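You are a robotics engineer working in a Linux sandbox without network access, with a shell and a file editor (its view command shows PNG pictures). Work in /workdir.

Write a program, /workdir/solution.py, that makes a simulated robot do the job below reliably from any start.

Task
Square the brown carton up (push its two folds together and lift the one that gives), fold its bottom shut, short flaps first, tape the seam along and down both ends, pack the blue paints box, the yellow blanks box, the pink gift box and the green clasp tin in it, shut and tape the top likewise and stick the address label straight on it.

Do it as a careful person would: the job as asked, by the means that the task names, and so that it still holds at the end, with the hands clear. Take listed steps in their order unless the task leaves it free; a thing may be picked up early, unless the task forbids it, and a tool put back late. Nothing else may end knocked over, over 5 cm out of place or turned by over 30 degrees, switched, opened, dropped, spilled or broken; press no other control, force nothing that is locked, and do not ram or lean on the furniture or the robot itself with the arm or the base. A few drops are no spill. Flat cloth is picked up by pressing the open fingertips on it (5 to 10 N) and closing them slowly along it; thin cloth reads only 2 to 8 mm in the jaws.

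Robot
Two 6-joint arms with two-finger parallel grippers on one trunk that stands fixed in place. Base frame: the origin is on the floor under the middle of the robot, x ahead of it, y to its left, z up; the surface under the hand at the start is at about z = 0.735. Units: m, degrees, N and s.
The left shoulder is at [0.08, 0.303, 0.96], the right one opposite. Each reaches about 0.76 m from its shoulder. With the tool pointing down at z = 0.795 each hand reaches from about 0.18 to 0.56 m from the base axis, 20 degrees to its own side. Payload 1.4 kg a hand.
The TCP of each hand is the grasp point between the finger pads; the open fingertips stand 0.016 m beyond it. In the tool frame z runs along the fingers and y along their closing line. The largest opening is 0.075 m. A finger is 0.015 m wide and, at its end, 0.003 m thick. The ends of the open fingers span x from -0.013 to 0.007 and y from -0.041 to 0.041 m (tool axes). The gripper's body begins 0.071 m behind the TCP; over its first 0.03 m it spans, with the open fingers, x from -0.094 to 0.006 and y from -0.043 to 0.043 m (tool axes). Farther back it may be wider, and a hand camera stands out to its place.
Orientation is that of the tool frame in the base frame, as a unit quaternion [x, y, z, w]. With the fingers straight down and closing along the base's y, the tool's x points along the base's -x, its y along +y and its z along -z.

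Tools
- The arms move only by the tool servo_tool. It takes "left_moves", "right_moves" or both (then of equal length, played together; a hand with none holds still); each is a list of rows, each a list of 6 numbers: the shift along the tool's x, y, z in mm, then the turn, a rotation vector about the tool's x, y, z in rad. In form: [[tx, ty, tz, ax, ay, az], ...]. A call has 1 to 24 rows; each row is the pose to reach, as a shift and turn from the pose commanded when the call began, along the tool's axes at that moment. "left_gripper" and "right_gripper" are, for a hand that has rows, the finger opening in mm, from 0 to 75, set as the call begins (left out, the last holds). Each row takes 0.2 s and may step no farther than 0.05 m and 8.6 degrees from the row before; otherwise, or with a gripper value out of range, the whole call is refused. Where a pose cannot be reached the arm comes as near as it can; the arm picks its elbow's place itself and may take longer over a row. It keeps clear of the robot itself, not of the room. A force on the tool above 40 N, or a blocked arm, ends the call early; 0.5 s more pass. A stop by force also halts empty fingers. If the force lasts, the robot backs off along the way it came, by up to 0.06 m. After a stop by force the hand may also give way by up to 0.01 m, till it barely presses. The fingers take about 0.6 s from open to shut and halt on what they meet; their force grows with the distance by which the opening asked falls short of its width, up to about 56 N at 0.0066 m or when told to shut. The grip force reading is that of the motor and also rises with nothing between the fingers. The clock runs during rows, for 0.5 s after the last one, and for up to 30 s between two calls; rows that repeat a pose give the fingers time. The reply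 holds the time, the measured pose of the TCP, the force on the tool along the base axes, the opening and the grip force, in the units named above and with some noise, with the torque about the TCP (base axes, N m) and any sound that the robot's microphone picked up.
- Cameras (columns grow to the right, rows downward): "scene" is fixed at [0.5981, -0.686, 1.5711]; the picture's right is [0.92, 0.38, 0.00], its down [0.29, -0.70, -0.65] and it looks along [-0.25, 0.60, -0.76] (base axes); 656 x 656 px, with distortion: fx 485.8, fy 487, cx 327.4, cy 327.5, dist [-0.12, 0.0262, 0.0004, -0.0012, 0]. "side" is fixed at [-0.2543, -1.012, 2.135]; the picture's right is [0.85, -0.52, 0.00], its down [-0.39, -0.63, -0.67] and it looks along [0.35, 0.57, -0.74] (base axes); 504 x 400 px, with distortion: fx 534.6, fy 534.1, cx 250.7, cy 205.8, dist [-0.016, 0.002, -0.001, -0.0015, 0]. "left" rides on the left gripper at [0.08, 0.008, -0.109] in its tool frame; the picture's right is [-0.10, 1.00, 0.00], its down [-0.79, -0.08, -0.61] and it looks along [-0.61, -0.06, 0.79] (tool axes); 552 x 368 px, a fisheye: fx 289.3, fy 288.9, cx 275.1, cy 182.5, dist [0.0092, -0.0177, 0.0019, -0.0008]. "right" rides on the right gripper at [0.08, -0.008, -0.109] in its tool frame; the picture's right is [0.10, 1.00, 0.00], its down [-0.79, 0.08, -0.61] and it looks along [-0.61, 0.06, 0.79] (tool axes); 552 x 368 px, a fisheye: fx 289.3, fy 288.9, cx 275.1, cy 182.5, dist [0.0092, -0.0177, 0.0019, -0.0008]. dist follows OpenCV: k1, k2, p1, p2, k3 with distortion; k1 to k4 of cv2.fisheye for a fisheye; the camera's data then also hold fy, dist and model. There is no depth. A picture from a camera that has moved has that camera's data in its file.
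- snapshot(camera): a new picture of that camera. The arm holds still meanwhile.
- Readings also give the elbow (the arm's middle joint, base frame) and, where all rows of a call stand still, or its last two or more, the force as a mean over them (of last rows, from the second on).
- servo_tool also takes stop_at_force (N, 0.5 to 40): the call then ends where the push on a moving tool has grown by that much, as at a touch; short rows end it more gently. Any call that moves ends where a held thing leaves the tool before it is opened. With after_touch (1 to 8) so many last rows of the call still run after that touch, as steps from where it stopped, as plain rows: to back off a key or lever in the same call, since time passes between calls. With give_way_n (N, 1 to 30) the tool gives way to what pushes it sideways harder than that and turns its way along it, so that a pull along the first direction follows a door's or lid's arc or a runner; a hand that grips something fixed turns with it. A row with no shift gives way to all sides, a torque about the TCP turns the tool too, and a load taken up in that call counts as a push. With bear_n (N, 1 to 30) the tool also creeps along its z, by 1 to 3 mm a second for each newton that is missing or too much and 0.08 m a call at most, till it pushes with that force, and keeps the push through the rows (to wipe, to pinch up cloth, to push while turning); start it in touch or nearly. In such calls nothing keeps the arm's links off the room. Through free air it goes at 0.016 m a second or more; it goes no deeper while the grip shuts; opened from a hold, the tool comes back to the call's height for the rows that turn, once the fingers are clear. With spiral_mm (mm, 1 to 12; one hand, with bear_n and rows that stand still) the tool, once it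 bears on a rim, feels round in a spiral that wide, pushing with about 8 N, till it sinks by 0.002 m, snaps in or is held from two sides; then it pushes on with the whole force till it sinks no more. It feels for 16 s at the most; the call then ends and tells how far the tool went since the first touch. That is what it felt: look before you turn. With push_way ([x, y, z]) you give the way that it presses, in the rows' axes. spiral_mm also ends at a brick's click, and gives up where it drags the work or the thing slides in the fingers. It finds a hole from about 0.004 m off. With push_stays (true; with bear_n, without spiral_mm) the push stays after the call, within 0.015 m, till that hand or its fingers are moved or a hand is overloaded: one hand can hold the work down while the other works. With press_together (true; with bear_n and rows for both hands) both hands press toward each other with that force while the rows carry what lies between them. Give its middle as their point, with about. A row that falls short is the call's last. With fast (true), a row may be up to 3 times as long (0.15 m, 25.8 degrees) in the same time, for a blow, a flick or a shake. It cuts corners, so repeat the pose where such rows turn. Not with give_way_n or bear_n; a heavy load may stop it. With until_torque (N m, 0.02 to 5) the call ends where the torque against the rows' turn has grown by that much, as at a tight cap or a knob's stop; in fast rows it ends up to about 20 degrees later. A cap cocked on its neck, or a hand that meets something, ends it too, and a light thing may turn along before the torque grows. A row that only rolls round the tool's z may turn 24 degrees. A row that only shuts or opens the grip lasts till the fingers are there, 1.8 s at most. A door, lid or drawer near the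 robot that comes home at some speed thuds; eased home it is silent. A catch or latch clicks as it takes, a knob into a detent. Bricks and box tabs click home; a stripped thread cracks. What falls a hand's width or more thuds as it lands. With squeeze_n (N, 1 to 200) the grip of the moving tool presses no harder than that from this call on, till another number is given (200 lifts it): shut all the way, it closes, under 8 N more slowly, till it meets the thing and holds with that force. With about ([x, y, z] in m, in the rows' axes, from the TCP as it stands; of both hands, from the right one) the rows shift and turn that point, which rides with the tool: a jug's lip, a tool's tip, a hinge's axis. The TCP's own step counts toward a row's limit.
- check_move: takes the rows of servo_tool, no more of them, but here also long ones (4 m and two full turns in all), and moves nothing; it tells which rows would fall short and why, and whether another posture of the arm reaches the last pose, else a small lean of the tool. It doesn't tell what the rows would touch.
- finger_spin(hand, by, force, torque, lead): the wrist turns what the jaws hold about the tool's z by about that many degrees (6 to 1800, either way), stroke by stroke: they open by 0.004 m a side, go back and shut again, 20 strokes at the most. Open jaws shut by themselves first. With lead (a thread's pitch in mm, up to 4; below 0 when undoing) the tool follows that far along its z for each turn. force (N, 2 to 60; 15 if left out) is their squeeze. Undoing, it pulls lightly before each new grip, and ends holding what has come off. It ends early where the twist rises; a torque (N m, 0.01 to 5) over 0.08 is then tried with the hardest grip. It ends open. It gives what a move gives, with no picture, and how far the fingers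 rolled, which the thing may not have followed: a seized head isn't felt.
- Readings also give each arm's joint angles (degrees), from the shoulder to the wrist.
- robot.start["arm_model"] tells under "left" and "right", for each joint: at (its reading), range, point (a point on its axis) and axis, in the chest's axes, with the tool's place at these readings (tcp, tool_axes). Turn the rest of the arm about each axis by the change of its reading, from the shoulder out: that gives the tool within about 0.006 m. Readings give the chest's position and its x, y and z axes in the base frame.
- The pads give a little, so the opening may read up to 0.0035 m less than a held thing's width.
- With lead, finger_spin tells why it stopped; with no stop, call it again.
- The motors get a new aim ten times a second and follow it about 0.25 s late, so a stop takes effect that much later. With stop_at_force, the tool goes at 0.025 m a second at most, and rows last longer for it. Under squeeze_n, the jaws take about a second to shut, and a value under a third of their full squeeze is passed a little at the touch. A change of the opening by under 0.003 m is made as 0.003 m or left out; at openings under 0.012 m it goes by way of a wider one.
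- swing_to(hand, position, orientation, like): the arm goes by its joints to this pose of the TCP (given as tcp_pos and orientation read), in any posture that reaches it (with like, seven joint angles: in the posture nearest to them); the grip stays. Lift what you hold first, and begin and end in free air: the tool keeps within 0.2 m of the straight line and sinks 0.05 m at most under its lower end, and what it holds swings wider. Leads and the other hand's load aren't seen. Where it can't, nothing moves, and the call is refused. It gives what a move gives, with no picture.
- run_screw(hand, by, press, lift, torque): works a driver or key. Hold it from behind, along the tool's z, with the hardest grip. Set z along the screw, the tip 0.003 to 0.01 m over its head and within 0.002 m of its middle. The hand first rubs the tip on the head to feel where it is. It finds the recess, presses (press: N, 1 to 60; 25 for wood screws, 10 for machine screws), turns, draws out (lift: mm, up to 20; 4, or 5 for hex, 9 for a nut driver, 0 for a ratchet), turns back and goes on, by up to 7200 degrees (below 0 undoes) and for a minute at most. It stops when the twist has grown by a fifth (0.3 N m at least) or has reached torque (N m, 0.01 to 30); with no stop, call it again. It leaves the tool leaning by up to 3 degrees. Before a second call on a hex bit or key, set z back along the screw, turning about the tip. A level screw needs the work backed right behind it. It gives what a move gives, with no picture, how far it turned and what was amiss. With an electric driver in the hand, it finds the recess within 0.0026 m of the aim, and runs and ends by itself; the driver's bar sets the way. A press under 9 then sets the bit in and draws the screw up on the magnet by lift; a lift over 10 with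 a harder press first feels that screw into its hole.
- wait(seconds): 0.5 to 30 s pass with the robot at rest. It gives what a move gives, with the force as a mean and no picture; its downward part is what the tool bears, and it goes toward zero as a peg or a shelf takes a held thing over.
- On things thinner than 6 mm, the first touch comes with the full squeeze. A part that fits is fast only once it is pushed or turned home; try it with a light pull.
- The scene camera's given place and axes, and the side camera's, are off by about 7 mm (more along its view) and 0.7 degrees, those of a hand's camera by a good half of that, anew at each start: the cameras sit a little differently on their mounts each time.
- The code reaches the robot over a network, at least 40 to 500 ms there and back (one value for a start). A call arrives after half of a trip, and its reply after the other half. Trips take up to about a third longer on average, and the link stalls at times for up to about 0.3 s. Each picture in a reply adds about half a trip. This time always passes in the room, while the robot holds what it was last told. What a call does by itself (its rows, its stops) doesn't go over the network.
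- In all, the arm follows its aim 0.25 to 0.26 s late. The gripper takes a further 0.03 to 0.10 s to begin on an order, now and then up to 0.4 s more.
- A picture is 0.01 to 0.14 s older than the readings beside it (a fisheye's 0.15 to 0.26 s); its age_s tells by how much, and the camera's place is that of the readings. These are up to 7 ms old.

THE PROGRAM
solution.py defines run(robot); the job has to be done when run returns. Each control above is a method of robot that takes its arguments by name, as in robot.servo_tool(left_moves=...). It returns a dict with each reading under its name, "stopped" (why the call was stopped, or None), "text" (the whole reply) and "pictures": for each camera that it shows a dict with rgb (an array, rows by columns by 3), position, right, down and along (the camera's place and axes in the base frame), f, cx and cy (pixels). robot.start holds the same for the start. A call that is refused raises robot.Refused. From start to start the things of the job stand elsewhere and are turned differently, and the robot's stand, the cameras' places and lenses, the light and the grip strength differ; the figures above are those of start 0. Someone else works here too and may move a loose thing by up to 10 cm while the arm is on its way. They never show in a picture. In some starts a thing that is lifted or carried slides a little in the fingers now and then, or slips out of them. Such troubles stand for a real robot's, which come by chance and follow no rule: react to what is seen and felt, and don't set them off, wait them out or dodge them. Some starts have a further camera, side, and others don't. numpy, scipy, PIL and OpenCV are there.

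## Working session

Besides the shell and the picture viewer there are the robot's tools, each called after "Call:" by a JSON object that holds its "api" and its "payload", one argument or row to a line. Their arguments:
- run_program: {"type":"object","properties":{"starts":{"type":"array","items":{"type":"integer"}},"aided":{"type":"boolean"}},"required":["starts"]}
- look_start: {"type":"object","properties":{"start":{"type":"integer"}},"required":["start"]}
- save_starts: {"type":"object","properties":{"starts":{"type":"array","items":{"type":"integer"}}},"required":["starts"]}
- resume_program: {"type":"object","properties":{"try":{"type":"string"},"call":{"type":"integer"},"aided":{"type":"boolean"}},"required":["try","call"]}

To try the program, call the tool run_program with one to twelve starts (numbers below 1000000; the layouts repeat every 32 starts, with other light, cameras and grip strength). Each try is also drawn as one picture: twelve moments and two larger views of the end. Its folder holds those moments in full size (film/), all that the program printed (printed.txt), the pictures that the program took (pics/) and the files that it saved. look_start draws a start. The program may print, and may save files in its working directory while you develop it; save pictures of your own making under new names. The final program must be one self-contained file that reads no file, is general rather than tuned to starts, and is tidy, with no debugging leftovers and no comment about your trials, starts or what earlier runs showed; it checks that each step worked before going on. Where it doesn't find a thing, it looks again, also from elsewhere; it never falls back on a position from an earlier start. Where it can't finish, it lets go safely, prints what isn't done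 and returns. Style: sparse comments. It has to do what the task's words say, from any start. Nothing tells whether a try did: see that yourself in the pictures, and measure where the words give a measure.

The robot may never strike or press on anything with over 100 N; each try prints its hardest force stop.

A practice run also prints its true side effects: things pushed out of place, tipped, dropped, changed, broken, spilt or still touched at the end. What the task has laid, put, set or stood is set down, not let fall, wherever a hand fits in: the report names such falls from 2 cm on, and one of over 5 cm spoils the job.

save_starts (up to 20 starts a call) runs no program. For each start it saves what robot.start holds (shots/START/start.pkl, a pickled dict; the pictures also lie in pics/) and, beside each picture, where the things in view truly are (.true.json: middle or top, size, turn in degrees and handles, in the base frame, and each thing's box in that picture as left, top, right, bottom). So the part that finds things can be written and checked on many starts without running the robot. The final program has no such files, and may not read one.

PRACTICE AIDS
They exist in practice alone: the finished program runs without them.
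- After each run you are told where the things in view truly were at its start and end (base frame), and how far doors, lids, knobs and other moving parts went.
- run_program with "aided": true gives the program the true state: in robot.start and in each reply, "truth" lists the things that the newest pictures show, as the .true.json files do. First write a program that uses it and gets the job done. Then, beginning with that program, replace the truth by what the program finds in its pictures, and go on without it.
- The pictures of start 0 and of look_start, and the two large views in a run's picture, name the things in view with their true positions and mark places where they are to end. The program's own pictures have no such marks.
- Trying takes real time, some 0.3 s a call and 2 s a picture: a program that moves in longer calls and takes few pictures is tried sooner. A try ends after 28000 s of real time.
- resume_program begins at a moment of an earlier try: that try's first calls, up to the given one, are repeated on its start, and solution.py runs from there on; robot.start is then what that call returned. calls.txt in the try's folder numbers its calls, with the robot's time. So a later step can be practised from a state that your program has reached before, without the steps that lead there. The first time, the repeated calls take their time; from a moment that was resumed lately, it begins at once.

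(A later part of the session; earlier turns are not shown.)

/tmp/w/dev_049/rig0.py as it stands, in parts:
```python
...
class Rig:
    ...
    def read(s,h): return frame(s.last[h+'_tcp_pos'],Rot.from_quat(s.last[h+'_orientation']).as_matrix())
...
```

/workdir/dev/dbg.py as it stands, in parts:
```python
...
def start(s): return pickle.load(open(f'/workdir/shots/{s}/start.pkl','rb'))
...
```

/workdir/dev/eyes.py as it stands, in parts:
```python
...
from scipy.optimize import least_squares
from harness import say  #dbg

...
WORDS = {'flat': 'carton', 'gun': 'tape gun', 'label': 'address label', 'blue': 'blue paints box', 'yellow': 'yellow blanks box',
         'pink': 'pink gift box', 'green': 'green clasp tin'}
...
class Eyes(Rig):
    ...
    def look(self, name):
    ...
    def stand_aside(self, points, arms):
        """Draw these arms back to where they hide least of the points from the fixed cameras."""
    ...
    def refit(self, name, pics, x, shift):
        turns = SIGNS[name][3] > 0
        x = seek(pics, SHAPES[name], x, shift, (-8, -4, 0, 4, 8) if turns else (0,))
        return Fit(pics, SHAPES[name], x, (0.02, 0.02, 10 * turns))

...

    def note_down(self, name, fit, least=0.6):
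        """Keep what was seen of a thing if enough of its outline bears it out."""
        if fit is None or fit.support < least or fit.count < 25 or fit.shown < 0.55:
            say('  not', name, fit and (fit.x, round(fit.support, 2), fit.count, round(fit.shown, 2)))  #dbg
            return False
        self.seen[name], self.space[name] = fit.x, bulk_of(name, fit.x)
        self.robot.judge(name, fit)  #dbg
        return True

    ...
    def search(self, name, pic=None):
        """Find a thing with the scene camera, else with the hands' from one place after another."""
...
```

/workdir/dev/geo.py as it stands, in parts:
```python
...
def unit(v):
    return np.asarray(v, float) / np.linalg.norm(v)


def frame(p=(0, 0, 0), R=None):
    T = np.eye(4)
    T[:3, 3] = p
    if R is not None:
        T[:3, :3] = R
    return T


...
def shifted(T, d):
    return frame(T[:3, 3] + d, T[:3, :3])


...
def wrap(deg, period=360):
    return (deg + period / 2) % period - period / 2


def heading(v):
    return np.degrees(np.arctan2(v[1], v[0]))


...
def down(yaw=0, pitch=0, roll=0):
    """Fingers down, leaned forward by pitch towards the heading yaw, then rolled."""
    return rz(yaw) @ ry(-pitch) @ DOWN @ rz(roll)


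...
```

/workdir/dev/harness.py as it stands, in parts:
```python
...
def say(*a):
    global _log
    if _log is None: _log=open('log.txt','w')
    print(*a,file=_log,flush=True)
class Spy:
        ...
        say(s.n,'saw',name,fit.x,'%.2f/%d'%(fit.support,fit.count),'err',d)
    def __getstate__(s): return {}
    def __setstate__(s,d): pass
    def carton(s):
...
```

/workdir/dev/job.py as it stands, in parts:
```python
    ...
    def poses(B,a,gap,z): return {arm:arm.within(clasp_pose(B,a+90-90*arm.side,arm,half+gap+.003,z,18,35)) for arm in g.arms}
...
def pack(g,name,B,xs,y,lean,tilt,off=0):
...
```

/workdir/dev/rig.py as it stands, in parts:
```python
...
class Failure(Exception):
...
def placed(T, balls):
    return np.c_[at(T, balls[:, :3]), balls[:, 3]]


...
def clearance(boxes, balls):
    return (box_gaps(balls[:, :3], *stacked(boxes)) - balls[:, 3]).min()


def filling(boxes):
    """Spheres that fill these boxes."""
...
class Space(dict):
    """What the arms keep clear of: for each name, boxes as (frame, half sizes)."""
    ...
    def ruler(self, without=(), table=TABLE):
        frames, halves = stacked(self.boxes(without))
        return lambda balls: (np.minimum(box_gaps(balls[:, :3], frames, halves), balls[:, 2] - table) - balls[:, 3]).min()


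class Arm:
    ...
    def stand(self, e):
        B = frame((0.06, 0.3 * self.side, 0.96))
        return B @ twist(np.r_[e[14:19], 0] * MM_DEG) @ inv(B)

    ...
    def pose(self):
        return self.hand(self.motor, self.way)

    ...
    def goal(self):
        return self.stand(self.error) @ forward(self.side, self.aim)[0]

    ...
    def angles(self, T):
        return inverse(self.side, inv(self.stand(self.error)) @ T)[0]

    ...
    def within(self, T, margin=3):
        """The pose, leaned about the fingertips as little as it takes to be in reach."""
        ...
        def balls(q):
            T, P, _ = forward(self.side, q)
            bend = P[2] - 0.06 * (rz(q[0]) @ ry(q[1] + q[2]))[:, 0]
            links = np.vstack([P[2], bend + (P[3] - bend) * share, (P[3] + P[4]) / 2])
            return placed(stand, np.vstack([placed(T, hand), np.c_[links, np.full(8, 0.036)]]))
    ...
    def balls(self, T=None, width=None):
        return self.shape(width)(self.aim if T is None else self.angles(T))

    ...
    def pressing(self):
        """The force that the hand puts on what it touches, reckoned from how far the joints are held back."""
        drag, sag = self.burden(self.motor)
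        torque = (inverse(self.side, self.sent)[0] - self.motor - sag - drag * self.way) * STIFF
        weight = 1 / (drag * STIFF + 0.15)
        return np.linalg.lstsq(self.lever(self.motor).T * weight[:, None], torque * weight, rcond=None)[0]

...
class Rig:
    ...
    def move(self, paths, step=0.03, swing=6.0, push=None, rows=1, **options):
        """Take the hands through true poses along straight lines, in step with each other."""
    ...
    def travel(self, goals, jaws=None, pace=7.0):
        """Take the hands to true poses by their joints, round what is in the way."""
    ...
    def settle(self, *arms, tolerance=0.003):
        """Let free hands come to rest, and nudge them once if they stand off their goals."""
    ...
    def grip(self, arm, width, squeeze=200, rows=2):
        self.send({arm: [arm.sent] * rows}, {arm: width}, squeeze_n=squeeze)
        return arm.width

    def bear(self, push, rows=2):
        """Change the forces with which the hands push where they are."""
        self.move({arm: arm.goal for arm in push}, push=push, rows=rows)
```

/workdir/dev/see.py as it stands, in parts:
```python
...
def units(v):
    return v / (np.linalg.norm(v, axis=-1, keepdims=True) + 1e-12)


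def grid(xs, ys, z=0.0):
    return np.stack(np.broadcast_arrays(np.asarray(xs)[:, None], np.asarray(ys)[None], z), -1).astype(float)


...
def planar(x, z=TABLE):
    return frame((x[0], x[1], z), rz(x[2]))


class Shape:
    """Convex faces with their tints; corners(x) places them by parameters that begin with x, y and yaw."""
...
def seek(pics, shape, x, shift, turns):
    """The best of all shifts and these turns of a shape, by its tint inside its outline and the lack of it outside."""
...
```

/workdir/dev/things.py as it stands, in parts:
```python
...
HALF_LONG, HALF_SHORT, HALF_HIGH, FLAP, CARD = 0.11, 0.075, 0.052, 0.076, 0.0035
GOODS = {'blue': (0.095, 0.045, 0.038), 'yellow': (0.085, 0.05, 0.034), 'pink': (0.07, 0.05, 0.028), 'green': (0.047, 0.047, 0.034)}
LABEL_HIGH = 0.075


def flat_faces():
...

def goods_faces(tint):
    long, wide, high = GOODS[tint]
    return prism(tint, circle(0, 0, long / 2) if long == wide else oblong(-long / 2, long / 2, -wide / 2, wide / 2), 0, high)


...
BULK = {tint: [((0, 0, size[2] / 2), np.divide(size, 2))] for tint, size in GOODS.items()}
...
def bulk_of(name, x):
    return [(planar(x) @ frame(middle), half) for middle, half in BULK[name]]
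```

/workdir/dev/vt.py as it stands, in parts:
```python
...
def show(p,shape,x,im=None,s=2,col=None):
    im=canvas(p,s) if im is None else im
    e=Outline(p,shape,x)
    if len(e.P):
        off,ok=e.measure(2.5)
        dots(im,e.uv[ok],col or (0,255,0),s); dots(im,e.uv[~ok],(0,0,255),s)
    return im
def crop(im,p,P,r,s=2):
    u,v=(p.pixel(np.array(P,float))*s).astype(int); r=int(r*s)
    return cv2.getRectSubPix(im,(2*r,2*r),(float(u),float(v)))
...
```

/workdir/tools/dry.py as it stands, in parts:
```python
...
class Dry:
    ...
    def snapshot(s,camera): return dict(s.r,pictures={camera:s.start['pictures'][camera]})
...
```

```bash
cd /workdir; python3 - <<'EOF'
s=open('dev/things.py').read()
s=s.replace("""LABEL_HIGH = 0.075
""","""LABEL_HIGH = 0.075
OPEN, SHUT = (0, 0, 0, 0), (90, 90, 90, 90)
""")
s=s.replace("""def goods_faces(tint):""","""def carton_faces(shear, upper, lower):
    \"\"\"Walls and flaps about the walls' middle; the flaps' angles count inward and are those at +x, -x, +y and -y.\"\"\"
    across, faces = rz(-shear)[:, 1] * HALF_SHORT, []
    ends = ((1, -1), (1, 1)), ((-1, 1), (-1, -1)), ((1, 1), (-1, 1)), ((-1, -1), (1, -1))
    for pair, high, above, below in zip(ends, (0.047, 0.047, 0.051, 0.051), upper, lower):
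        a, b = (vec(i * HALF_LONG, 0, 0) + j * across for i, j in pair)
        along = unit(b - a)
        out = vec(along[1], -along[0], 0)
        a, b = a + (out - along) * CARD / 2, b + (out + along) * CARD / 2
        faces.append([a - high * UP, b - high * UP, b + high * UP, a + high * UP])
        for way, angle in ((UP, np.radians(above)), (-UP, np.radians(below))):
            p, q = a + 0.004 * along + high * way, b - 0.004 * along + high * way
            flap = (FLAP + CARD / 2 * np.sin(angle)) * (np.cos(angle) * way - np.sin(angle) * out)
            faces.append([p, q, q + flap, p + flap])
    return np.array(faces)


def carton_shape(pose, lower):
    \"\"\"The carton by x, y, yaw, shear and the angles of its upper flaps; pose gives its frame from them.\"\"\"
    return Shape([('card', face) for face in carton_faces(0, OPEN, lower)], lambda x: at(pose(x), carton_faces(x[3], x[4:], lower)))


def carton_bulk(B, upper, lower):
    boxes = [(B, (0.112, 0.077, 0.053))]
    for k, face in enumerate(at(B, carton_faces(0, upper, lower))):
        if k % 3:
            along, out = face[1] - face[0], face[3] - face[0]
            R = np.column_stack([unit(along), unit(out), unit(np.cross(along, out))])
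            boxes.append((frame(face.mean(0), R), (np.linalg.norm(along) / 2, FLAP / 2, CARD / 2)))
    return boxes


def tube(x):
    \"\"\"The frame of the carton that lies where the flat one lay and has been raised to a shear.\"\"\"
    middle = rx(-x[3]) @ vec(0, 0, HALF_SHORT) + (0, HALF_SHORT, CARD / 2)
    return planar(x) @ frame(middle, np.array([(0, 0, 1), (1, 0, 0), (0, 1, 0)]))


def goods_faces(tint):""")
open('dev/things.py','w').write(s)
EOF
cat > dev/hands.py <<'EOF'
from eyes import *

GRIP_WIDTH = {'gun': 0.022, **{tint: size[1] for tint, size in GOODS.items()}}
BY_HANDLE = [tip((-0.114, -0.0274, 0.007 + lean / 9000), down(0, lean)) for lean in (0, 15, 28)]
FOR_TAPING = frame((-0.089, -0.0274, 0.023), down(180))
ROLLER = vec(0.105, -0.0594, 0.029)
PACKING_LEANS = (30, 25, 35)


def holds(name, leans):
    """Tool poses in the frame of one of the goods."""
    turns = range(0, 360, 20 if name == 'green' else 180)
    return [tip((0, 0, 0.009 + abs(lean) / 7000), down(yaw, lean)) for lean in leans for yaw in turns]


class Hands(Eyes):
    """Picking things up and putting them down."""

    def attempt(self, step, *args, tries=3):
        for left in reversed(range(tries)):
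            try:
                return step(*args)
            except (Failure, self.robot.Refused) as trouble:
                say('!!', step.__name__, args[:1], trouble); say(traceback.format_exc()[-500:])  #dbg
                self.withdraw()
                if not left:
                    raise Failure(str(trouble))

    def withdraw(self):
        """Stop pushing, let go of what is only pinched and draw the hands back a little."""
        for arm in self.arms:
            if arm.held and arm.width < GRIP_WIDTH.get(arm.held, 0) - 0.012:
                self.unload(arm)
            arm.contact = arm.contact if arm.held else TIP
            try:
                self.move({arm: arm.goal}, push={arm: NONE}, rows=3, jaws=None if arm.held else {arm: max(arm.width + 0.012, 0.03)})
                if self.space.ruler()(arm.balls()) < 0.03:
                    self.move({arm: arm.within(up(arm.goal if arm.held else arm.goal @ frame((0, 0, -0.04)), 0.03))}, step=0.015)
            except Failure:
                pass

    def load(self, arm, name, hold):
        arm.held, arm.hold = name, hold
        arm.cargo = placed(inv(hold), filling([(frame(middle), half) for middle, half in BULK[name]]))
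        arm.weight, heavy, contact = (4.6, (-0.017, -0.014, 0.029), ROLLER) if name == 'gun' else (0.8, (0, 0, 0.017), NONE)
        arm.heavy, arm.contact = at(inv(hold), heavy), at(inv(hold), contact)

    def unload(self, arm):
        arm.held, arm.weight, arm.cargo, arm.contact = None, 0.0, Arm.cargo, TIP

    def graspable(self, arm, name):
        """A test of whether the hand can come down to a tool pose on this thing."""
        roomy = self.roomy(arm, GRIP_WIDTH[name] + 0.022, (name,))
        return lambda T: roomy(T, 3, 0.004) and roomy(arm.within(up(T, 0.08)), 1, 0.015) and arm.room(up(T, 0.035)) > -1

    def take(self, arm, name, hold):
        x, width = self.seen[name], GRIP_WIDTH[name]
        self.travel({arm: arm.within(up(planar(x) @ hold, 0.08))}, {arm: width + 0.024})
        self.settle(arm)
        found = self.note_down(name, self.refit(name, [self.look(arm.name)], x, 0.025), 0.5, 0.3)
        if not found:
            self.stand_aside(vec(*x[:2], TABLE)[None], [arm])
            self.search(name)
        T = planar(self.seen[name]) @ hold
        if not found or not self.roomy(arm, width + 0.02, (name,))(T, -1, -0.004):
            raise Failure(f'the {WORDS[name]} is not where it was')
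        self.move({arm: arm.within(up(T, 0.04), 0)})
        self.settle(arm)
        self.move({arm: T}, step=0.015)
        self.grip(arm, 0, 200 if name == 'gun' else 30, rows=4)
        say(self.robot.n, 'took', name, arm.width, arm.lag)  #dbg
        if not -0.009 < arm.width - width < 0.003:
            raise Failure(f'the {WORDS[name]} is not held well')
        self.load(arm, name, inv(planar(self.seen[name])) @ arm.pose)
        self.move({arm: [up(T, 0.02), arm.within(up(T, 0.075))]}, step=0.02)
        del self.space[name]

    def put(self, arm, x):
        name, T = arm.held, planar(x) @ arm.hold
        self.travel({arm: arm.within(up(T, 0.07))})
        self.move({arm: up(T, 0.02)}, step=0.02)
        self.settle(arm)
        for height in (0.008, 0.002, -0.004, -0.009, -0.014):
            self.move({arm: up(T, height)})
            if arm.pose[2, 3] - arm.goal[2, 3] > 0.004:
                break
        self.unload(arm)
        self.move({arm: up(arm.goal, arm.pose[2, 3] - arm.goal[2, 3])})
        self.grip(arm, GRIP_WIDTH[name] + 0.024, rows=3)
        self.seen[name], self.space[name] = vec(*x), bulk_of(name, x)
        self.move({arm: [arm.within(up(T, 0.035), 0), arm.within(up(T, 0.08))]})
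        self.note_down(name, self.refit(name, [self.look(arm.name)], x, 0.025), 0.5, 0.3)

    def on_table(self, name, x):
        """Whether all of a thing would be on the table there."""
        P = filling(bulk_of(name, x))
        return P[:, 0].min() > self.near + 0.03 and P[:, 1].min() > self.right + 0.03

    def packer(self, name):
        return self.R if name == 'green' else self.L

    def packing_hold(self, name, x, test=None):
        arm = self.packer(name)
        test = test or self.graspable(arm, name)
        usable = [hold for hold in holds(name, PACKING_LEANS) if test(planar(x) @ hold)]
        return max(usable, key=lambda hold: min(arm.room(planar(x) @ hold), 15) - abs(hold[2, 2] + 0.866) * 150, default=None)

    def staging(self, name, reserved):
        """A hold and a place to which one of the goods can be moved so that it is out of the way and easy to pack."""
        arm, x, others = self.packer(name), self.seen[name], self.space.boxes((name,))
        test = self.graspable(arm, name)
        usable = [hold for hold in holds(name, (10, 0, 20, 30, -12, 38, -25)) if test(planar(x) @ hold)]
        spots = []
        for p in grid(np.arange(self.near + 0.05, 0.66, 0.03), arm.side * np.arange(0.1, 0.66, 0.03)).reshape(-1, 3) if usable else ():
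            facing = heading(p - (0.06, 0.3 * arm.side, 0))
            for yaw in x[2] + wrap(facing + vec(0, 30, -30, 60, -60) - x[2], 180) if name != 'green' else x[2:]:
                spot = vec(p[0], p[1], yaw)
                gap = min(clearance(others, filling(bulk_of(name, spot))), clearance(bulk_of(name, spot), reserved) + 0.015)
                if gap > 0.022 and self.on_table(name, spot):
                    spots.append((np.hypot(*(spot - x)[:2]) + abs(wrap(yaw - facing, 180)) / 600 - 4 * min(gap, 0.05), spot))
        best = None, None
        for _, spot in sorted(spots, key=lambda s: s[0])[:60]:
            hold = next((hold for hold in usable if test(planar(spot) @ hold)), None)
            if hold is not None and self.packing_hold(name, spot, test) is not None:
                return hold, spot
            if hold is not None and best[0] is None:
                best = hold, spot
        return best

    def draw_near(self, name):
        """Slide a thing that is too far to grasp towards the arm under a fingertip."""
        arm, x = self.packer(name), self.seen[name]
        roomy, others, options = self.roomy(arm, 0, (name,)), self.space.boxes((name,)), []
        way = unit(vec(0.06 - x[0], 0.3 * arm.side - x[1], 0))
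        for aside, lean, roll, inset in itertools.product((0, 25, -25), (35, 50, 65, 75), (0, 90, -90), (0, 0.012)):
            shift = rz(aside) @ way * 0.08
            T = tip(vec(x[0], x[1], TABLE + GOODS[name][2]) + inset * way, down(heading(-way), lean, roll))
            gap = min(clearance(others, filling(bulk_of(name, x + s * shift))) for s in (0.5, 1))
            if all(roomy(shifted(T, d), 0, 0.004) for d in (NONE, shift)) and roomy(up(T, 0.02), -1.5, 0.004):
                options.append((min(gap, 0.02) * 3000 + min(arm.room(T), 6) * 5 - lean / 2 - abs(aside) / 4 - 500 * inset, T, shift))
        if not options:
            raise Failure(f'the {WORDS[name]} is out of reach')
        _, T, shift = max(options, key=lambda option: option[0])
        self.travel({arm: arm.within(shifted(T, 0.05 * (way + UP)))}, {arm: 0})
        self.move({arm: [up(T, 0.02), T]}, step=0.012)
        self.bear({arm: -3.5 * UP})
        self.move({arm: shifted(T, shift)}, step=0.012, push={arm: way - 3.5 * UP})
        self.move({arm: [arm.goal, arm.within(up(arm.goal, 0.05))]}, push={arm: NONE})
        self.seen[name] = x + shift
        self.stand_aside(vec(*x[:2], TABLE)[None], [arm])
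        self.search(name)

    def restage(self, name, reserved):
        arm = self.packer(name)
        hold, spot = (arm.hold, self.spot) if arm.held else self.staging(name, reserved)
        if hold is None:
            return False
        self.spot = spot
        if not arm.held:
            self.take(arm, name, hold)
        self.put(arm, spot)
        return True
EOF
python3 - <<'EOF'
s=open('/workdir/dev/eyes.py').read()
s=s.replace("def note_down(self, name, fit, least=0.6):","def note_down(self, name, fit, least=0.6, shown=0.55):").replace("fit.shown < 0.55:","fit.shown < shown:").replace("from harness import say  #dbg","from harness import say, traceback, keep  #dbg")
open('/workdir/dev/eyes.py','w').write(s)
EOF
cat > dev/setup.py <<'EOF'
from hands import *

SEAM = 112
UPPER_TIP = vec(-0.003, 0.007, 0.016)


def at_fold(C, gap=0.0):
    """The left hand at the fold of the flat carton that stays."""
    return C @ tip((0, 0.185 + gap, 0.004), rx(-38) @ down(), (-0.003, -0.003, 0.016))


def fold_point(angle):
    return vec(0, -0.035, CARD) + rx(-angle) @ vec(0, -2 * HALF_SHORT, 0)


def under_fold(C, angle, gap=0.0):
    """The right hand at the fold that gives, when that has been raised by an angle."""
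    R = rx(np.interp(angle, (60, 140), (38, 15))) @ down(0, np.interp(angle, (20, 90), (0, 15)))
    return C @ tip(fold_point(angle) - (0, gap, 0), R, UPPER_TIP)


def pinch(pitch, aside=15):
    return ry(pitch) @ rz(aside) @ down(0, 90, -90)


def on_top_flap(x):
    return planar(x) @ frame((-0.095, 0.02 + HALF_SHORT * (1 + np.sin(np.radians(x[3]))), 0.153), pinch(25))


class Setup(Hands):
    """Making room, and raising the flat carton to an open one that stands bottom up."""

    def squaring_room(self, x):
        """The spheres that carton and hands take while it is dragged to x and squared there."""
        C, flat = planar(x), self.seen['flat']
        sweep = [box for s in (0.25, 0.5, 0.75, 1) for box in bulk_of('flat', flat + s * np.r_[x[:2] - flat[:2], wrap(x[2] - flat[2])])]
        lean = [(C @ frame((0, 0.195, 0), rx(-45)) @ frame((0, 0, 0.075)), (0.13, 0.02, 0.075))]
        hands = [self.L.balls(at_fold(C, 0.015), 0), self.R.balls(under_fold(C, 2, 0.015), 0.008)]
        return np.vstack([filling(sweep + lean), *hands])

    def parking(self, reserved):
        """A place where the tape gun can be changed from the hold by which it is fetched to that for taping, with the former."""
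        R, boxes, options = self.R, self.space.boxes(('flat', 'gun', *GOODS)), []
        goods, test = [self.space[name] for name in GOODS if name in self.space], self.graspable(R, 'gun')
        hold = next((hold for hold in BY_HANDLE if test(planar(self.seen['gun']) @ hold)), BY_HANDLE[-1])
        for x in itertools.product(np.arange(0.28, 0.66, 0.03), np.arange(-0.62, -0.2, 0.03), (-110, -95, -80, -65, 65, 80, 95, 110)):
            room = min(R.room(up(planar(x) @ T, high)) for T in (hold, FOR_TAPING) for high in (0, 0.05))
            if room > 3 and x[0] > self.near + 0.06 and x[1] > self.right + 0.07:
                gun = filling(bulk_of('gun', x))
                hand = np.vstack([R.balls(planar(x) @ T, 0.045) for T in (hold, FOR_TAPING)])
                gap = min(clearance(bulk_of('gun', x), reserved), clearance(boxes, np.vstack([gun, hand])) - 0.01)
                crowd = sum(clearance(thing, np.vstack([gun, hand])) < 0.015 for thing in goods)
                options.append((min(gap, 0.03) * 600 + min(room, 12) - 6 * crowd + 20 * min(x[1] - self.right, 0.14), gap, vec(*x)))
        return max(options, key=lambda option: option[0], default=(0, -1, None))[1:] + (hold,)

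    def plan_table(self):
        """Choose where the carton is squared and worked on, and where the tape gun waits."""
        self.bench = frame((max(0.43, self.near + 0.09), 0, TABLE), rz(SEAM))
        boxes, spots, least = self.space.boxes(('flat', 'gun', *GOODS)), [], max(0.39, self.near + 0.06)
        self.turning = np.array([(*at(self.bench, p), 0.05) for p in grid(*[np.linspace(-0.12, 0.12, 7)] * 2, 0.03).reshape(-1, 3)
                                 if np.hypot(*p[:2]) < 0.13])
        for x in itertools.product(least + vec(0, 0.03, 0.06), np.arange(-0.15, 0.1, 0.03), (-10, 0, 10, 20, 30)):
            x = vec(*x)
            reach = [self.L.room(at_fold(planar(x))), self.R.room(on_top_flap(np.r_[x, 0]) @ frame((0, 0, -0.06)))]
            if min(reach + [self.R.room(under_fold(planar(x), a)) for a in (2, 90, 140)]) > 3:
                gap = clearance(boxes, np.vstack([self.squaring_room(x), self.R.balls(on_top_flap(np.r_[x, 0]) @ frame((0, 0, -0.06)))]))
                spots.append((np.abs((x - (0.42, 0, 5)) / (0.05, 0.06, 20)).sum() - 200 * min(gap, 0.025), x))
        plans = []
        for cost, x in sorted(spots, key=lambda spot: spot[0])[:8]:
            room = np.vstack([self.squaring_room(x), self.turning])
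            gap, park, hold = self.parking(room)
            plans.append((cost - 200 * min(gap, 0.02), x, park, hold, room))
            if gap > 0.02:
                break
        _, self.squaring, self.park, self.by_handle, room = min(plans, key=lambda plan: plan[0])
        hands = [self.R.balls(planar(self.park) @ T, 0.045) for T in (self.by_handle, FOR_TAPING)]
        self.reserved = np.vstack([room, filling(bulk_of('gun', self.park)), *hands])
EOF
cat > tools/plan_test.py <<'EOF'
import sys; sys.path.insert(0,'/workdir/dev')
from vt import *
from setup import *
class Fake:
    def __init__(s,st): s.start=st
LAY=pickle.load(open('/workdir/dev/layouts.pkl','rb'))
def make(s,cls=Setup):
    g=cls(Fake(start(s))); seen,space,g.near,g.right,g.left=LAY[s]; g.seen=dict(seen); g.space.update(space)
    for a in g.arms: a.aim=vec(0,-12,101,78,0,0)
    return g
if __name__=='__main__':
  for s in map(int,sys.argv[1:]) if sys.argv[1:] else range(32):
    g=make(s); t=time.time(); g.plan_table(); t=time.time()-t
    boxes=g.space.boxes(('flat','gun',*GOODS)); room=g.squaring_room(g.squaring)
    foul=[k for k in GOODS if clearance(g.space[k],g.reserved)<.012]; o=[]
    for k in foul:
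        h,sp=g.staging(k,g.reserved); o.append(k[0]+('!' if h is None else '%d,%d'%tuple(sp[:2]*100)))
        if h is not None: g.seen[k]=sp; g.space[k]=bulk_of(k,sp)
    del g.space['flat']; g.space['gun']=bulk_of('gun',g.park); g.space['carton']=carton_bulk(up(g.bench,.052),OPEN,SHUT); bad=''
    for k in GOODS:
        if g.packing_hold(k,g.seen[k]) is None: bad+=k[0]+('!' if g.staging(k,g.turning)[0] is None else '')
        del g.space[k]
    print(s,'S',*(g.squaring*(100,100,1)).round().astype(int),'gap %d'%(1000*clearance(boxes,room)),'P',*(g.park*(100,100,1)).round().astype(int),'gap %d'%(1000*clearance(bulk_of('gun',g.park),room)),*o,'|',bad,'%.0fs'%t)
EOF
timeout 550 python3 tools/plan_test.py
```

```text
0 S 45 -6 -10 gap 19 P 55 -47 -110 gap 36 |  2s
1 S 46 0 -10 gap 60 P 55 -38 65 gap 25 g42,-37 | b 1s
2 S 45 0 0 gap 0 P 46 -47 65 gap 40 b35,42 y35,31 |  2s
3 S 45 0 0 gap -6 P 31 -47 -110 gap 40 y47,37 p35,31 |  2s
4 S 48 0 -10 gap 104 P 55 -41 65 gap 28 | y!p! 2s
5 S 42 0 10 gap -12 P 28 -38 -95 gap 39 p54,37 |  2s
6 S 46 0 -10 gap 93 P 43 -47 65 gap 36 |  1s
7 S 45 0 -10 gap 65 P 58 -29 65 gap 24 |  1s
8 S 45 0 10 gap 10 P 37 -44 65 gap 35 y52,37 p63,37 | b 2s
9 S 45 0 0 gap 2 P 40 -41 -80 gap 37 |  2s
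10 S 45 0 -10 gap 21 P 55 -38 65 gap 34 |  2s
11 S 45 0 10 gap 5 P 28 -56 -110 gap 108 b45,37 y24,22 |  2s
12 S 45 0 -10 gap 14 P 55 -38 65 gap 34 | p 2s
13 S 45 0 -10 gap 21 P 55 -38 65 gap 34 y44,34 |  2s
14 S 45 3 0 gap 0 P 46 -50 65 gap 93 p50,34 |  2s
15 S 46 0 -10 gap 102 P 58 -32 65 gap 27 | b! 1s
16 S 45 -9 -10 gap 20 P 31 -50 -110 gap 38 p53,42 | b! 2s
17 S 46 -3 -10 gap 18 P 55 -47 -110 gap 51 y42,34 | p! 1s
18 S 46 0 -10 gap 10 P 55 -56 -95 gap 62 y45,37 p! | p 1s
19 S 45 0 10 gap 1 P 31 -56 -110 gap 55 y32,34 p65,34 | b 2s
20 S 45 -3 -10 gap 4 P 49 -47 65 gap 34 p44,31 |  1s
21 S 45 0 10 gap -9 P 37 -56 -110 gap 73 b43,37 y60,31 p54,40 |  2s
22 S 45 -3 -10 gap 11 P 49 -47 65 gap 34 y37,34 p49,28 |  1s
23 S 45 0 -10 gap 21 P 55 -38 65 gap 34 p41,31 |  2s
24 S 45 0 -10 gap 59 P 55 -38 65 gap 34 | y 1s
25 S 45 0 -10 gap 14 P 55 -38 65 gap 34 | yp 2s
26 S 45 0 0 gap 19 P 49 -47 65 gap 40 p! | p! 2s
27 S 45 0 -10 gap 52 P 55 -38 65 gap 34 | y 2s
28 S 45 -6 -10 gap 15 P 28 -47 -95 gap 35 |  1s
29 S 45 0 -10 gap 56 P 31 -35 -65 gap 33 g44,-37 |  1s
30 S 46 0 -10 gap 37 P 52 -44 65 gap 52 |  1s
31 S 45 -6 0 gap 2 P 37 -47 -95 gap 29 b37,28 | p! 1s
```

```bash
cd /workdir; cat > /tmp/t.py <<'EOF'
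import sys; sys.path.insert(0,'/workdir/tools')
from plan_test import *
g=make(10); R=g.R; tr=Space().boxes()
T=frame((0.411,0.043,TABLE),rz(-3))@frame((-.095,0.02,.153),pinch(25))@frame((0,0,-.06)); print('023',clearance(tr,R.balls(T)),R.room(T),R.angles(T))
for sx in (.39,.42):
  for y,yaw in ((0,0),(-.09,0),(-.09,20),(0,20)):
    print(sx,y,yaw,*['%3d/%2d'%(1000*clearance(tr,R.balls(T)),R.room(T)) for p,a in ((25,15),(25,30),(35,15),(35,30),(45,15),(45,30)) for T in [planar((sx,y,yaw))@frame((-.095,.095,.153),pinch(p,a))@frame((0,0,-.055))]])
EOF
python3 /tmp/t.py; ls runs/023_start10/film runs/025_start10/film | head -30 | tr '\n' ' '; cut -c1-260 runs/023_start10/log.txt | head -30
```

```text
023 -0.015097944348077364 26.05718796478159 [ 82.447  23.28  119.726  -1.744 -58.443 -36.392]
0.39 0 0 -29/26 -26/35  -2/35   3/40  20/46  22/46
0.39 -0.09 0 -29/27 -26/14  -4/37   3/20  24/44  22/26
0.39 -0.09 20 -31/ 4 -25/-6 -22/13 -11/ 2   0/22   8/12
0.39 0 20 -31/24 -25/10 -22/31 -11/18   0/40   8/27
0.42 0 0 -15/29 -16/35  22/38  20/41  38/48  50/47
0.42 -0.09 0 -15/31 -16/15  22/38  20/21  52/45  50/28
0.42 -0.09 20 -17/ 4  -9/-4   7/13  18/ 5  22/24  34/15
0.42 0 20 -17/24  -9/12   7/32  18/20  22/41  34/29
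runs/023_start10/film: 00_58s.png 01_58s.png 02_66s.png 03_69s.png 04_72s.png 05_74s.png 06_76s.png 07_79s.png 08_83s.png 09_84s.png 10_88s.png 11_88s.png  runs/025_start10/film: 00_72s.png 01_72s.png 02_78s.png 03_85s.png 04_86s.png 05_94s.png 06_95s.png 07_98s.png 08_100s.png 09_102s.png 10_105s.png 11_105s.png 50  C[0.411, 0.043, 0.737] y-93 t0 bbfk=0 btfk=-0.9 bwk=91.5 fbf=0.7 ftf=0.1 lbf=-0 ltf=1.1 lw=88.5 rbf=-0 rtf=-0 rw=88.5
51 in r miss [ 2.  1. -3.] dq [-0.2  0.6 -0.4  0.1  0.4 -1.1] F [-1.4 -4.3  0.9] P [-1.1 -0.6  0.7] w 0.0648
53  C[0.397, 0.045, 0.745] y-93 t5 bbfk=-17.6 btfk=-0.9 bwk=95.7 fbf=0.6 ftf=0.1 lbf=-0 ltf=1.1 lw=84.3 rbf=-0 rtf=-0 rw=84.3
    [{'centre': [0.397, 0.045, 0.745], 'yaw': -93.0, 'tilt': 5, 'foot_top_z': [0.735, 0.754]}, {'centre': [0.41, 0.035, 0.898], 'axis': [-1.0, 0.05, 0.08]}]
53 pinch r miss [ 5.  4. 10.] dq [-0.3 -0.2 -0.7 -1.3 -0.6 -2.9] F [ 1.4  0.2 -2.2] P [-1.7 -0.8 -1.5] w 0.0027
== checkpoint 53 
55  C[0.367, 0.054, 0.78] y-95 t23 bbfk=-16.1 btfk=-0.9 bwk=107.6 fbf=0.6 in[0.356, 0.055, 0.868] y-95 lbf=-0 ltf=1.1 lw=72.4 rbf=-0 rtf=-0 rw=72.4
    [{'centre': [0.367, 0.054, 0.78], 'yaw': -95.0, 'tilt': 23, 'foot_top_z': [0.758, 0.801]}, {'top': [0.356, 0.055, 0.868], 'yaw': -95.0}, {'centre': [0.42, 0.003, 0.915], 'axis': [-0.92, 0.08, 0.39]}]
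57  C[0.323, 0.014, 0.842] y-118 t59 bbfk=-7.7 btfk=-0.9 bwk=114.3 fbf=0.6 in[0.36, -0.006, 0.92] y-118 lbf=-0 ltf=1.1 lw=65.7 rbf=-0 rtf=-0 rw=65.7
    [{'centre': [0.323, 0.014, 0.842], 'yaw': -118.0, 'tilt': 59, 'foot_top_z': [0.798, 0.887]}, {'top': [0.36, -0.006, 0.92], 'yaw': -118.0}, {'centre': [0.4, -0.097, 0.915], 'axis': [-0.46, 0.24, 0.86]}]
59  C[0.363, 0.038, 0.905] y-172 t83 bbfk=-7.6 btfk=-0.9 bwk=105.1 fbf=0.6 in[0.376, -0.032, 0.959] y-172 lbf=-0 ltf=-0.1 lw=74.9 rbf=-0 rtf=-0 rw=74.9
    [{'centre': [0.363, 0.038, 0.905], 'yaw': -172.0, 'tilt': 83, 'foot_top_z': [0.848, 0.962]}, {'top': [0.376, -0.032, 0.959], 'yaw': -172.0}, {'centre': [0.346, -0.114, 0.926], 'axis': [0.04, 0.14, 0.99]}]
61  C[0.549, -0.032, 0.899] y123 t92 bbfk=-7.8 btfk=-0.9 bwk=105 fbf=0.6 in[0.484, -0.075, 0.941] y123 lbf=-0 ltf=-0.1 lw=75 rbf=-0 rw=75
    [{'centre': [0.549, -0.032, 0.899], 'yaw': 123.0, 'tilt': 92, 'foot_top_z': [0.848, 0.95]}, {'top': [0.484, -0.075, 0.941], 'yaw': 123.0}, {'centre': [0.404, -0.081, 0.894], 'axis': [-0.03, -0.01, 1.0]}]
61 hang r miss [-0. -1. -4.] dq [ 0.2  0.6 -0.   0.2 -0.6 -0.1] F [5.9 4.1 1.4] P [-0.1 -0.4  1.2] w 0.0025
== checkpoint 61 
63  C[0.547, -0.038, 0.862] y122 t90 bbfk=-6.1 btfk=-0.9 bwk=105 fbf=0.6 in[0.483, -0.079, 0.907] y122 lbf=-0 ltf=-0.1 lw=75 rbf=-0 rw=75
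    [{'centre': [0.547, -0.038, 0.862], 'yaw': 122.0, 'tilt': 90, 'foot_top_z': [0.811, 0.913]}, {'top': [0.483, -0.079, 0.907], 'yaw': 122.0}, {'centre': [0.401, -0.085, 0.862], 'axis': [0.0, 0.01, 1.0]}]
63 down r miss [ 1. -2.  4.] dq [-0.1 -0.6 -0.1  0.4 -0.4  1.4] F [-1.1 -2.6  6.9] P [ 0.3  0.5 -1.7] w 0.0025
66  C[0.548, -0.038, 0.861] y122 t90 bbfk=-6.1 btfk=-0.9 bwk=105 fbf=0.6 in[0.483, -0.079, 0.906] y122 lbf=-0 ltf=-0.1 lw=75 rbf=-0 rtf=-0 rw=75
    [{'centre': [0.548, -0.038, 0.861], 'yaw': 122.0, 'tilt': 90, 'foot_top_z': [0.811, 0.912]}, {'top': [0.483, -0.079, 0.906], 'yaw': 122.0}, {'centre': [0.401, -0.085, 0.861], 'axis': [0.0, 0.0, 1.0]}]
== checkpoint 66 
real time 42
```

```bash
cd /workdir; python3 - <<'EOF'
s=open('dev/setup.py').read()
def rep(a,b):
    global s
    assert s.count(a)==1,(s.count(a),a); s=s.replace(a,b)
rep('''def on_top_flap(x):
    return planar(x) @ frame((-0.095, 0.02 + HALF_SHORT * (1 + np.sin(np.radians(x[3]))), 0.153), pinch(25))
''','''def on_top_flap(x):
    """The poses from before to round the uppermost bottom flap of the lying carton."""
    middle = tube(x) @ vec(0, 0, 0, 1) * 2 - planar(x) @ vec(0, HALF_SHORT, CARD / 2, 1)
    top = frame(middle[:3], rz(x[2]))
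    return [top @ frame((-0.142, 0, 0.022), pinch(42)), top @ frame((-0.095, 0, 0.002), pinch(25))]
''')
rep('''            reach = [self.L.room(at_fold(planar(x))), self.R.room(on_top_flap(np.r_[x, 0]) @ frame((0, 0, -0.06)))]
            if min(reach + [self.R.room(under_fold(planar(x), a)) for a in (2, 90, 140)]) > 3:
                gap = clearance(boxes, np.vstack([self.squaring_room(x), self.R.balls(on_top_flap(np.r_[x, 0]) @ frame((0, 0, -0.06)))]))
                spots.append((np.abs((x - (0.42, 0, 5)) / (0.05, 0.06, 20)).sum() - 200 * min(gap, 0.025), x))
''','''            poses = on_top_flap(np.r_[x, 0]) + [under_fold(planar(x), a) for a in (2, 90, 140)]
            if min(self.L.room(at_fold(planar(x))), *map(self.R.room, poses)) > 3:
                gap = min(clearance(boxes, self.squaring_room(x)), *(clearance(boxes, self.R.balls(T)) + 0.02 for T in poses[:2]))
                spots.append((np.abs((x - (0.42, -0.02, 3)) / (0.05, 0.06, 20)).sum() - 300 * min(gap, 0.025), x))
''')
rep("least + vec(0, 0.03, 0.06), np.arange(-0.15, 0.1, 0.03)","least + vec(0, 0.025, 0.05), np.arange(-0.14, 0.1, 0.03)")
s+='''
    def relay_gun(self, x, hold):
        if not self.R.held:
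            self.take(self.R, 'gun', hold)
        self.put(self.R, x)

    def clear_table(self):
        """Move the goods out of the way of the work, and the tape gun to where it waits."""
        for name in GOODS:
            self.check_on(name)
        self.plan_table()
        say('plan', self.squaring, self.park)  #dbg
        for turn_no in range(4):
            in_the_way = [name for name in GOODS if clearance(self.space[name], self.reserved) < 0.01]
            moved = [self.attempt(self.restage, name, self.reserved) for name in in_the_way]
            if in_the_way and not any(moved):
                self.attempt(self.slide, in_the_way[turn_no % len(in_the_way)], self.reserved)
        self.attempt(self.take, self.R, 'gun', self.by_handle)
        self.gun_home = self.seen['gun']
        self.attempt(self.relay_gun, self.park, self.by_handle)

    def check_on(self, name):
        """Look for a thing anew if the scene camera shows that it is no longer where it was."""
        pic = self.look('scene')
        fit = self.refit(name, [pic], self.seen[name], 0.015)
        if fit.shown > 0.6 and fit.support < 0.45:
            self.search(name, pic)

    def see_flat(self):
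        self.stand_aside(filling(self.space['flat'])[:, :3], self.arms)
        pic = self.look('scene')
        if not self.note_down('flat', self.refit('flat', [pic], self.seen['flat'], 0.04), 0.7):
            self.search('flat', pic)
        return self.seen['flat']

    def drag_flat(self):
        """Slide the flat carton under two fingertips to where it is squared."""
        for _ in range(5):
            x = self.see_flat()
            by = np.r_[self.squaring[:2] - x[:2], wrap(self.squaring[2] - x[2])]
            if np.abs(by / (0.012, 0.018, 6)).max() < 1:
                return
            by /= np.ceil(abs(by[2]) / 50 + 1e-6)
            line = rz(-x[2] - by[2] / 2)[:, 1]
            line *= min(0.13, 0.095 / (abs(line[0]) + 1e-6))

            def tips(s, high=0.0):
                return {arm: arm.within(tip(at(planar(x + s * by), arm.side * line + (0.011 + high) * UP),
                                            rx(-15 * arm.side) @ down(0, 10))) for arm in self.arms}

            self.travel(tips(0, 0.05), {self.L: 0, self.R: 0})
            self.move(tips(0), step=0.015)
            self.bear({arm: -4 * UP for arm in self.arms})
            way = [tips(s) for s in np.linspace(0.2, 1, 5)]
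            pull = {arm: 1.5 * units((way[-1][arm] - way[-2][arm])[:3, 3]) - 4 * UP for arm in self.arms}
            self.move({arm: [poses[arm] for poses in way] for arm in self.arms}, step=0.015, push=pull)
            self.bear({arm: NONE for arm in self.arms})
            self.move(tips(1, 0.04), step=0.02)
            self.seen['flat'], self.space['flat'] = x + by, bulk_of('flat', x + by)
        raise Failure('the carton does not slide')

    def raise_fold(self):
        """Push the two folds together and carry the one that gives up and over, beyond square."""
        L, R = self.arms
        C = planar(self.seen['flat'])
        Y = C[:3, 1]
        L.contact, R.contact = vec(-0.003, -0.003, 0.016), UPPER_TIP
        self.travel({L: up(at_fold(C, 0.015), 0.035), R: up(under_fold(C, 2, 0.015), 0.035)}, {L: 0, R: 0.008})
        self.move({L: at_fold(C, 0.015), R: under_fold(C, 2, 0.015)}, step=0.01)
        self.bear({L: -2 * UP, R: -2 * UP})
        self.move({L: at_fold(C), R: under_fold(C, 2)}, step=0.005, push={L: -5 * Y - 2 * UP, R: 5 * Y - 2 * UP})
        start = {arm: arm.touch for arm in self.arms}
        self.tell('touch', L, R)  #dbg
        for force, lift in ((14, 0), (18, 0.012), (22, 0.02), (26, 0.026), (28, 0.035)):
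            self.move({L: at_fold(C), R: up(under_fold(C, 2), lift)}, rows=3, push={L: -force * Y - 2 * UP, R: force * Y + 0.5 * UP})
            closed, risen = (R.touch - start[R] - L.touch + start[L]) @ Y, (R.touch - start[R])[2]
            self.tell((force, round(closed, 3), round(risen, 3)), L, R)  #dbg
            if closed > 0.035:
                raise Failure('a fingertip slipped over the fold')
            if risen > 0.022:
                break
        else:
            raise Failure('the fold does not rise')
        for angle, aim, share in ((25, 0.185, 1), (45, 0.185, 1), (65, 0.185, 1), (85, 0.185, 1), (100, 0.185, 1), (110, 0.12, 1),
                                  (112, 0.09, 1), (125, 0.11, 1), (140, 0.11, 1), (120, 0.1, 0.4), (95, 0.03, 0)):
            bracing = L.push.any() and angle < 112
            way, arc = unit(vec(0, aim, 0) - fold_point(angle)), rx(-angle)[:, 2]
            force = C[:3, :3] @ way * min(14, share * min(0.1 + 0.016 * angle, 0.9) / 0.15 / max(way @ arc, 0.05))
            self.move({L: at_fold(C) if bracing else L.within(shifted(at_fold(C), 0.1 * Y + 0.13 * UP)), R: under_fold(C, angle)},
                      step=0.015, push={R: force, L: bracing * (-(force @ Y) * Y - 2 * UP)})
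            self.tell(angle, L, R)  #dbg
        self.move({R: shifted(R.goal, 0.03 * UP - 0.04 * Y)})
        L.contact = R.contact = TIP

    def watch(self, shape, x, spread, shift=0.03, turns=(-10, -5, 0, 5, 10), least=0.6):
        """The carton's shape as the scene camera sees it, if need be with the free hands drawn aside."""
        for again in (False, True):
            if again:
                self.stand_aside(shape.corners(x).reshape(-1, 3), [arm for arm in self.arms if not arm.push.any() and not arm.held])
            pic = self.look('scene')
            fit = Fit([pic], shape, seek([pic], shape, x, shift, turns), spread, (9, 6, 4, 3, 2.5))
            self.robot.judge_carton(pic, shape, fit)  #dbg
            if fit.support > least and fit.shown > (0.3 if again else 0.55):
                return fit.x
        raise Failure('the carton is not as it should be')

    def see_tube(self):
        """Where the lying carton is and how far it has been raised."""
        self.space['flat'] = [(planar(self.seen['flat']) @ frame((0, 0.07, 0.077)), (0.13, 0.17, 0.08))]
        self.stand_aside(filling(self.space['flat'])[:, :3], self.arms)
        pic, shape = self.look('scene'), carton_shape(tube, OPEN)
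        starts = [seek([pic], shape, np.r_[self.seen['flat'], shear, OPEN], 0.05, (-10, 0, 10)) for shear in (10, -5, -20, -40, -60, -85)]
        fit = max((Fit([pic], shape, x, (0.03, 0.03, 10, 10, 0, 0, 0, 0), (9, 6, 4, 3, 2.5)) for x in starts), key=lambda f: f.count * f.support)
        self.robot.judge_carton(pic, shape, fit)  #dbg
        if fit.support < 0.6:
            raise Failure('the carton is not as it should be')
        self.seen['flat'], self.space['flat'] = fit.x[:3], carton_bulk(tube(fit.x), OPEN, OPEN)
        return fit.x

    def stand_up(self, x):
        """Pinch the lying carton by a bottom flap and stand it bottom up at the bench."""
        R, (before, around) = self.R, on_top_flap(x)
        self.travel({R: before}, {R: 0.065})
        self.move({R: around}, step=0.015)
        self.move({R: up(around, 0.02)}, rows=5, jaws={R: 0}, squeeze_n=200)
        self.tell('pinch', R)  #dbg
        if not 0.0012 < R.width < 0.006:
            raise Failure('the flap is not pinched')
        C, D = frame(around[:3, 3], rz(x[2])), self.bench @ frame((0, HALF_SHORT, 0), rz(90))
        way = [C @ frame((0.01, 0, 0.115), pinch(35)), frame((D[0, 3], -0.02, 1.03), rz(-25) @ pinch(65)),
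               frame((D[0, 3], -0.07, 1.02), rz(-80) @ pinch(90)), D @ frame((0, 0, 0.26), pinch(100))]
        self.move({R: way}, step=0.025)
        self.move({R: D @ frame((0, 0, 0.222), pinch(95))}, step=0.01)
        self.grip(R, 0.04, rows=3)
        self.move({R: D @ frame((0.003, 0, 0.28), pinch(105))})
        del self.space['flat']
        self.place_carton(up(self.bench, 0.127), OPEN, OPEN)

    def place_carton(self, B, upper, lower):
        self.box, self.upper, self.lower = B, upper, lower
        self.space['carton'] = carton_bulk(B, upper, lower)

    def see_carton(self, upper=None, loose=0, **options):
        """The frame of the standing carton, given roughly how its upper flaps stand."""
        high, upper = self.box[2, 3], self.upper if upper is None else upper
        x = np.r_[self.box[:2, 3], heading(self.box[:3, 0]), 0, upper]
        x = self.watch(carton_shape(lambda x: planar(x, high), self.lower), x, (0.03, 0.03, 10, 6 * (loose > 0), *[loose] * 4), **options)
        self.shear = x[3]
        self.place_carton(planar(x, high), x[4:], self.lower)
        return self.box

    def tell(self, what, *arms):  #dbg
        say(self.robot.n, what, *['%s lag %s P %s' % (a.name[0], (a.lag * 1000).round(0), a.pressing.round(0)) for a in arms], self.robot.peek())  #dbg
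'''
open('dev/setup.py','w').write(s)

s=open('dev/hands.py').read()
a=s.index("    def draw_near"); b=s.index("    def restage")
s=s[:a]+'''    def slide(self, name, reserved):
        """Slide one of the goods that cannot be grasped where it stands under a fingertip to where it can."""
        arm, x = self.packer(name), self.seen[name]
        roomy, test, others = self.roomy(arm, 0, (name,)), self.graspable(arm, name), self.space.boxes((name,))
        inward, options = unit(vec(0.06 - x[0], 0.3 * arm.side - x[1], 0)), []
        for aside, far in itertools.product((0, 25, -25, 55, -55, 90, -90), (0.05, 0.09)):
            shift = rz(aside) @ inward * far
            gap = min(clearance(others, filling(bulk_of(name, x + s * shift))) for s in (0.5, 1))
            gain = min(gap, 0.015) * 3000 + 30 * any(test(planar(x + shift) @ hold) for hold in holds(name, ANY_LEANS))
            for lean, roll, inset in itertools.product((20, 35, 50, 65, 75), (0, 90, -90), (0, 0.012)):
                T = tip(vec(x[0], x[1], TABLE + GOODS[name][2]) + inset * inward, down(heading(-inward), lean, roll))
                if self.on_table(name, x + shift) and all(roomy(shifted(T, d), 0, 0.004) for d in (NONE, shift)):
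                    options.append((gain + min(arm.room(T), 6) * 5 - lean / 4 + 100 * shift @ inward - 500 * inset, T, shift))
        if not options:
            raise Failure(f'the {WORDS[name]} is out of reach')
        _, T, shift = max(options, key=lambda option: option[0])
        say('slide', name, shift, arm.angles(T))  #dbg
        self.travel({arm: arm.within(shifted(T, 0.03 * inward + 0.05 * UP), 1)}, {arm: 0})
        self.move({arm: [arm.within(up(T, 0.02), -1), T]}, step=0.012)
        self.bear({arm: -3.5 * UP})
        self.move({arm: shifted(T, shift)}, step=0.012, push={arm: unit(shift) - 3.5 * UP})
        self.bear({arm: NONE})
        self.move({arm: arm.within(up(arm.goal, 0.05))})
        self.seen[name], self.space[name] = x + shift, bulk_of(name, x + shift)
        self.stand_aside(vec(*x[:2], TABLE)[None], [arm])
        self.search(name)

'''+s[b:]
s=s.replace("PACKING_LEANS = (30, 25, 35)","PACKING_LEANS, ANY_LEANS = (30, 25, 35), (10, 0, 20, 30, -12, 38, -25)").replace("holds(name, (10, 0, 20, 30, -12, 38, -25))","holds(name, ANY_LEANS)")
open('dev/hands.py','w').write(s)

s=open('dev/harness.py').read()
s=s.replace("""    def __getstate__(s)""","""    def peek(s):
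        if not getattr(s,'peeking',0): return ''
        s.snapshot(camera='scene'); return s.carton()
    def judge_carton(s,pic,shape,fit):
        import vt,cv2
        im=vt.show(pic,shape,fit.x); os.makedirs('fits',exist_ok=True)
        cv2.imwrite(f'fits/{s.n:04d}.jpg',vt.crop(im,pic,shape.corners(fit.x).reshape(-1,3).mean(0),130))
        say(s.n,'carton',fit.x[:2],fit.x[2:].round(0),'%.2f/%d shown %.2f'%(fit.support,fit.count,fit.shown),'|',s.carton())
    def __getstate__(s)""")
open('dev/harness.py','w').write(s)
EOF
timeout 550 python3 tools/plan_test.py
```

```text
0 S 44 -8 0 gap 29 P 31 -41 -80 gap 27 g44,-46 |  2s
1 S 43 -2 -10 gap 92 P 55 -35 65 gap 36 g62,-42 | b 2s
2 S 44 -5 0 gap 34 P 55 -50 -110 gap 33 |  2s
3 S 44 -14 10 gap 19 P 31 -47 -95 gap 18 y29,22 |  3s
4 S 45 1 0 gap 156 P 55 -41 65 gap 36 | y!p! 3s
5 S 42 -2 20 gap 13 P 28 -38 -95 gap 45 p54,37 |  2s
6 S 45 -2 0 gap 95 P 43 -44 -80 gap 40 |  1s
7 S 44 -2 0 gap 61 P 31 -32 -80 gap 27 g41,-34 |  1s
8 S 44 -2 10 gap 20 P 37 -44 65 gap 28 y37,28 p49,34 | b 1s
9 S 44 -5 0 gap 37 P 40 -47 -95 gap 28 |  1s
10 S 44 -2 0 gap 32 P 55 -47 -110 gap 33 |  2s
11 S 44 -2 10 gap 18 P 28 -56 -110 gap 90 b45,37 y36,28 |  2s
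12 S 44 -2 0 gap 28 P 28 -47 -95 gap 73 | p 2s
13 S 44 -2 0 gap 32 P 43 -44 -80 gap 39 y38,31 |  2s
14 S 44 -11 10 gap 18 P 43 -56 -95 gap 40 |  2s
15 S 43 -2 -10 gap 120 P 55 -35 65 gap 36 | b! 2s
16 S 44 -11 0 gap 30 P 31 -53 -110 gap 40 p62,16 | b! 2s
17 S 43 -2 -10 gap 30 P 49 -44 65 gap 34 y42,34 | p! 1s
18 S 45 -2 0 gap 66 P 55 -56 -95 gap 37 y45,34 p57,28 |  1s
19 S 44 -5 10 gap 18 P 31 -56 -110 gap 43 y38,31 p32,40 | b 2s
20 S 44 -8 0 gap 42 P 40 -50 -95 gap 28 | p 2s
21 S 44 -11 10 gap 18 P 37 -56 -110 gap 40 y37,25 p52,22 |  2s
22 S 44 -5 0 gap 23 P 55 -50 -110 gap 33 y37,34 | p 2s
23 S 44 -2 0 gap 32 P 43 -44 -80 gap 39 |  2s
24 S 44 -2 0 gap 75 P 28 -35 -80 gap 35 g39,-42 | y 2s
25 S 44 -2 0 gap 28 P 55 -47 -110 gap 33 | yp 2s
26 S 44 -2 0 gap 26 P 31 -38 -80 gap 30 p! g44,-40 | p! 2s
27 S 44 -2 0 gap 55 P 55 -47 -110 gap 33 | y 2s
28 S 44 -8 0 gap 25 P 31 -50 -95 gap 41 |  1s
29 S 44 -2 0 gap 69 P 31 -38 -80 gap 30 g38,-28 |  2s
30 S 45 -2 0 gap 61 P 55 -47 -110 gap 24 |  1s
31 S 44 -11 -10 gap 27 P 55 -50 -110 gap 38 g40,-49 | p! 3s
```

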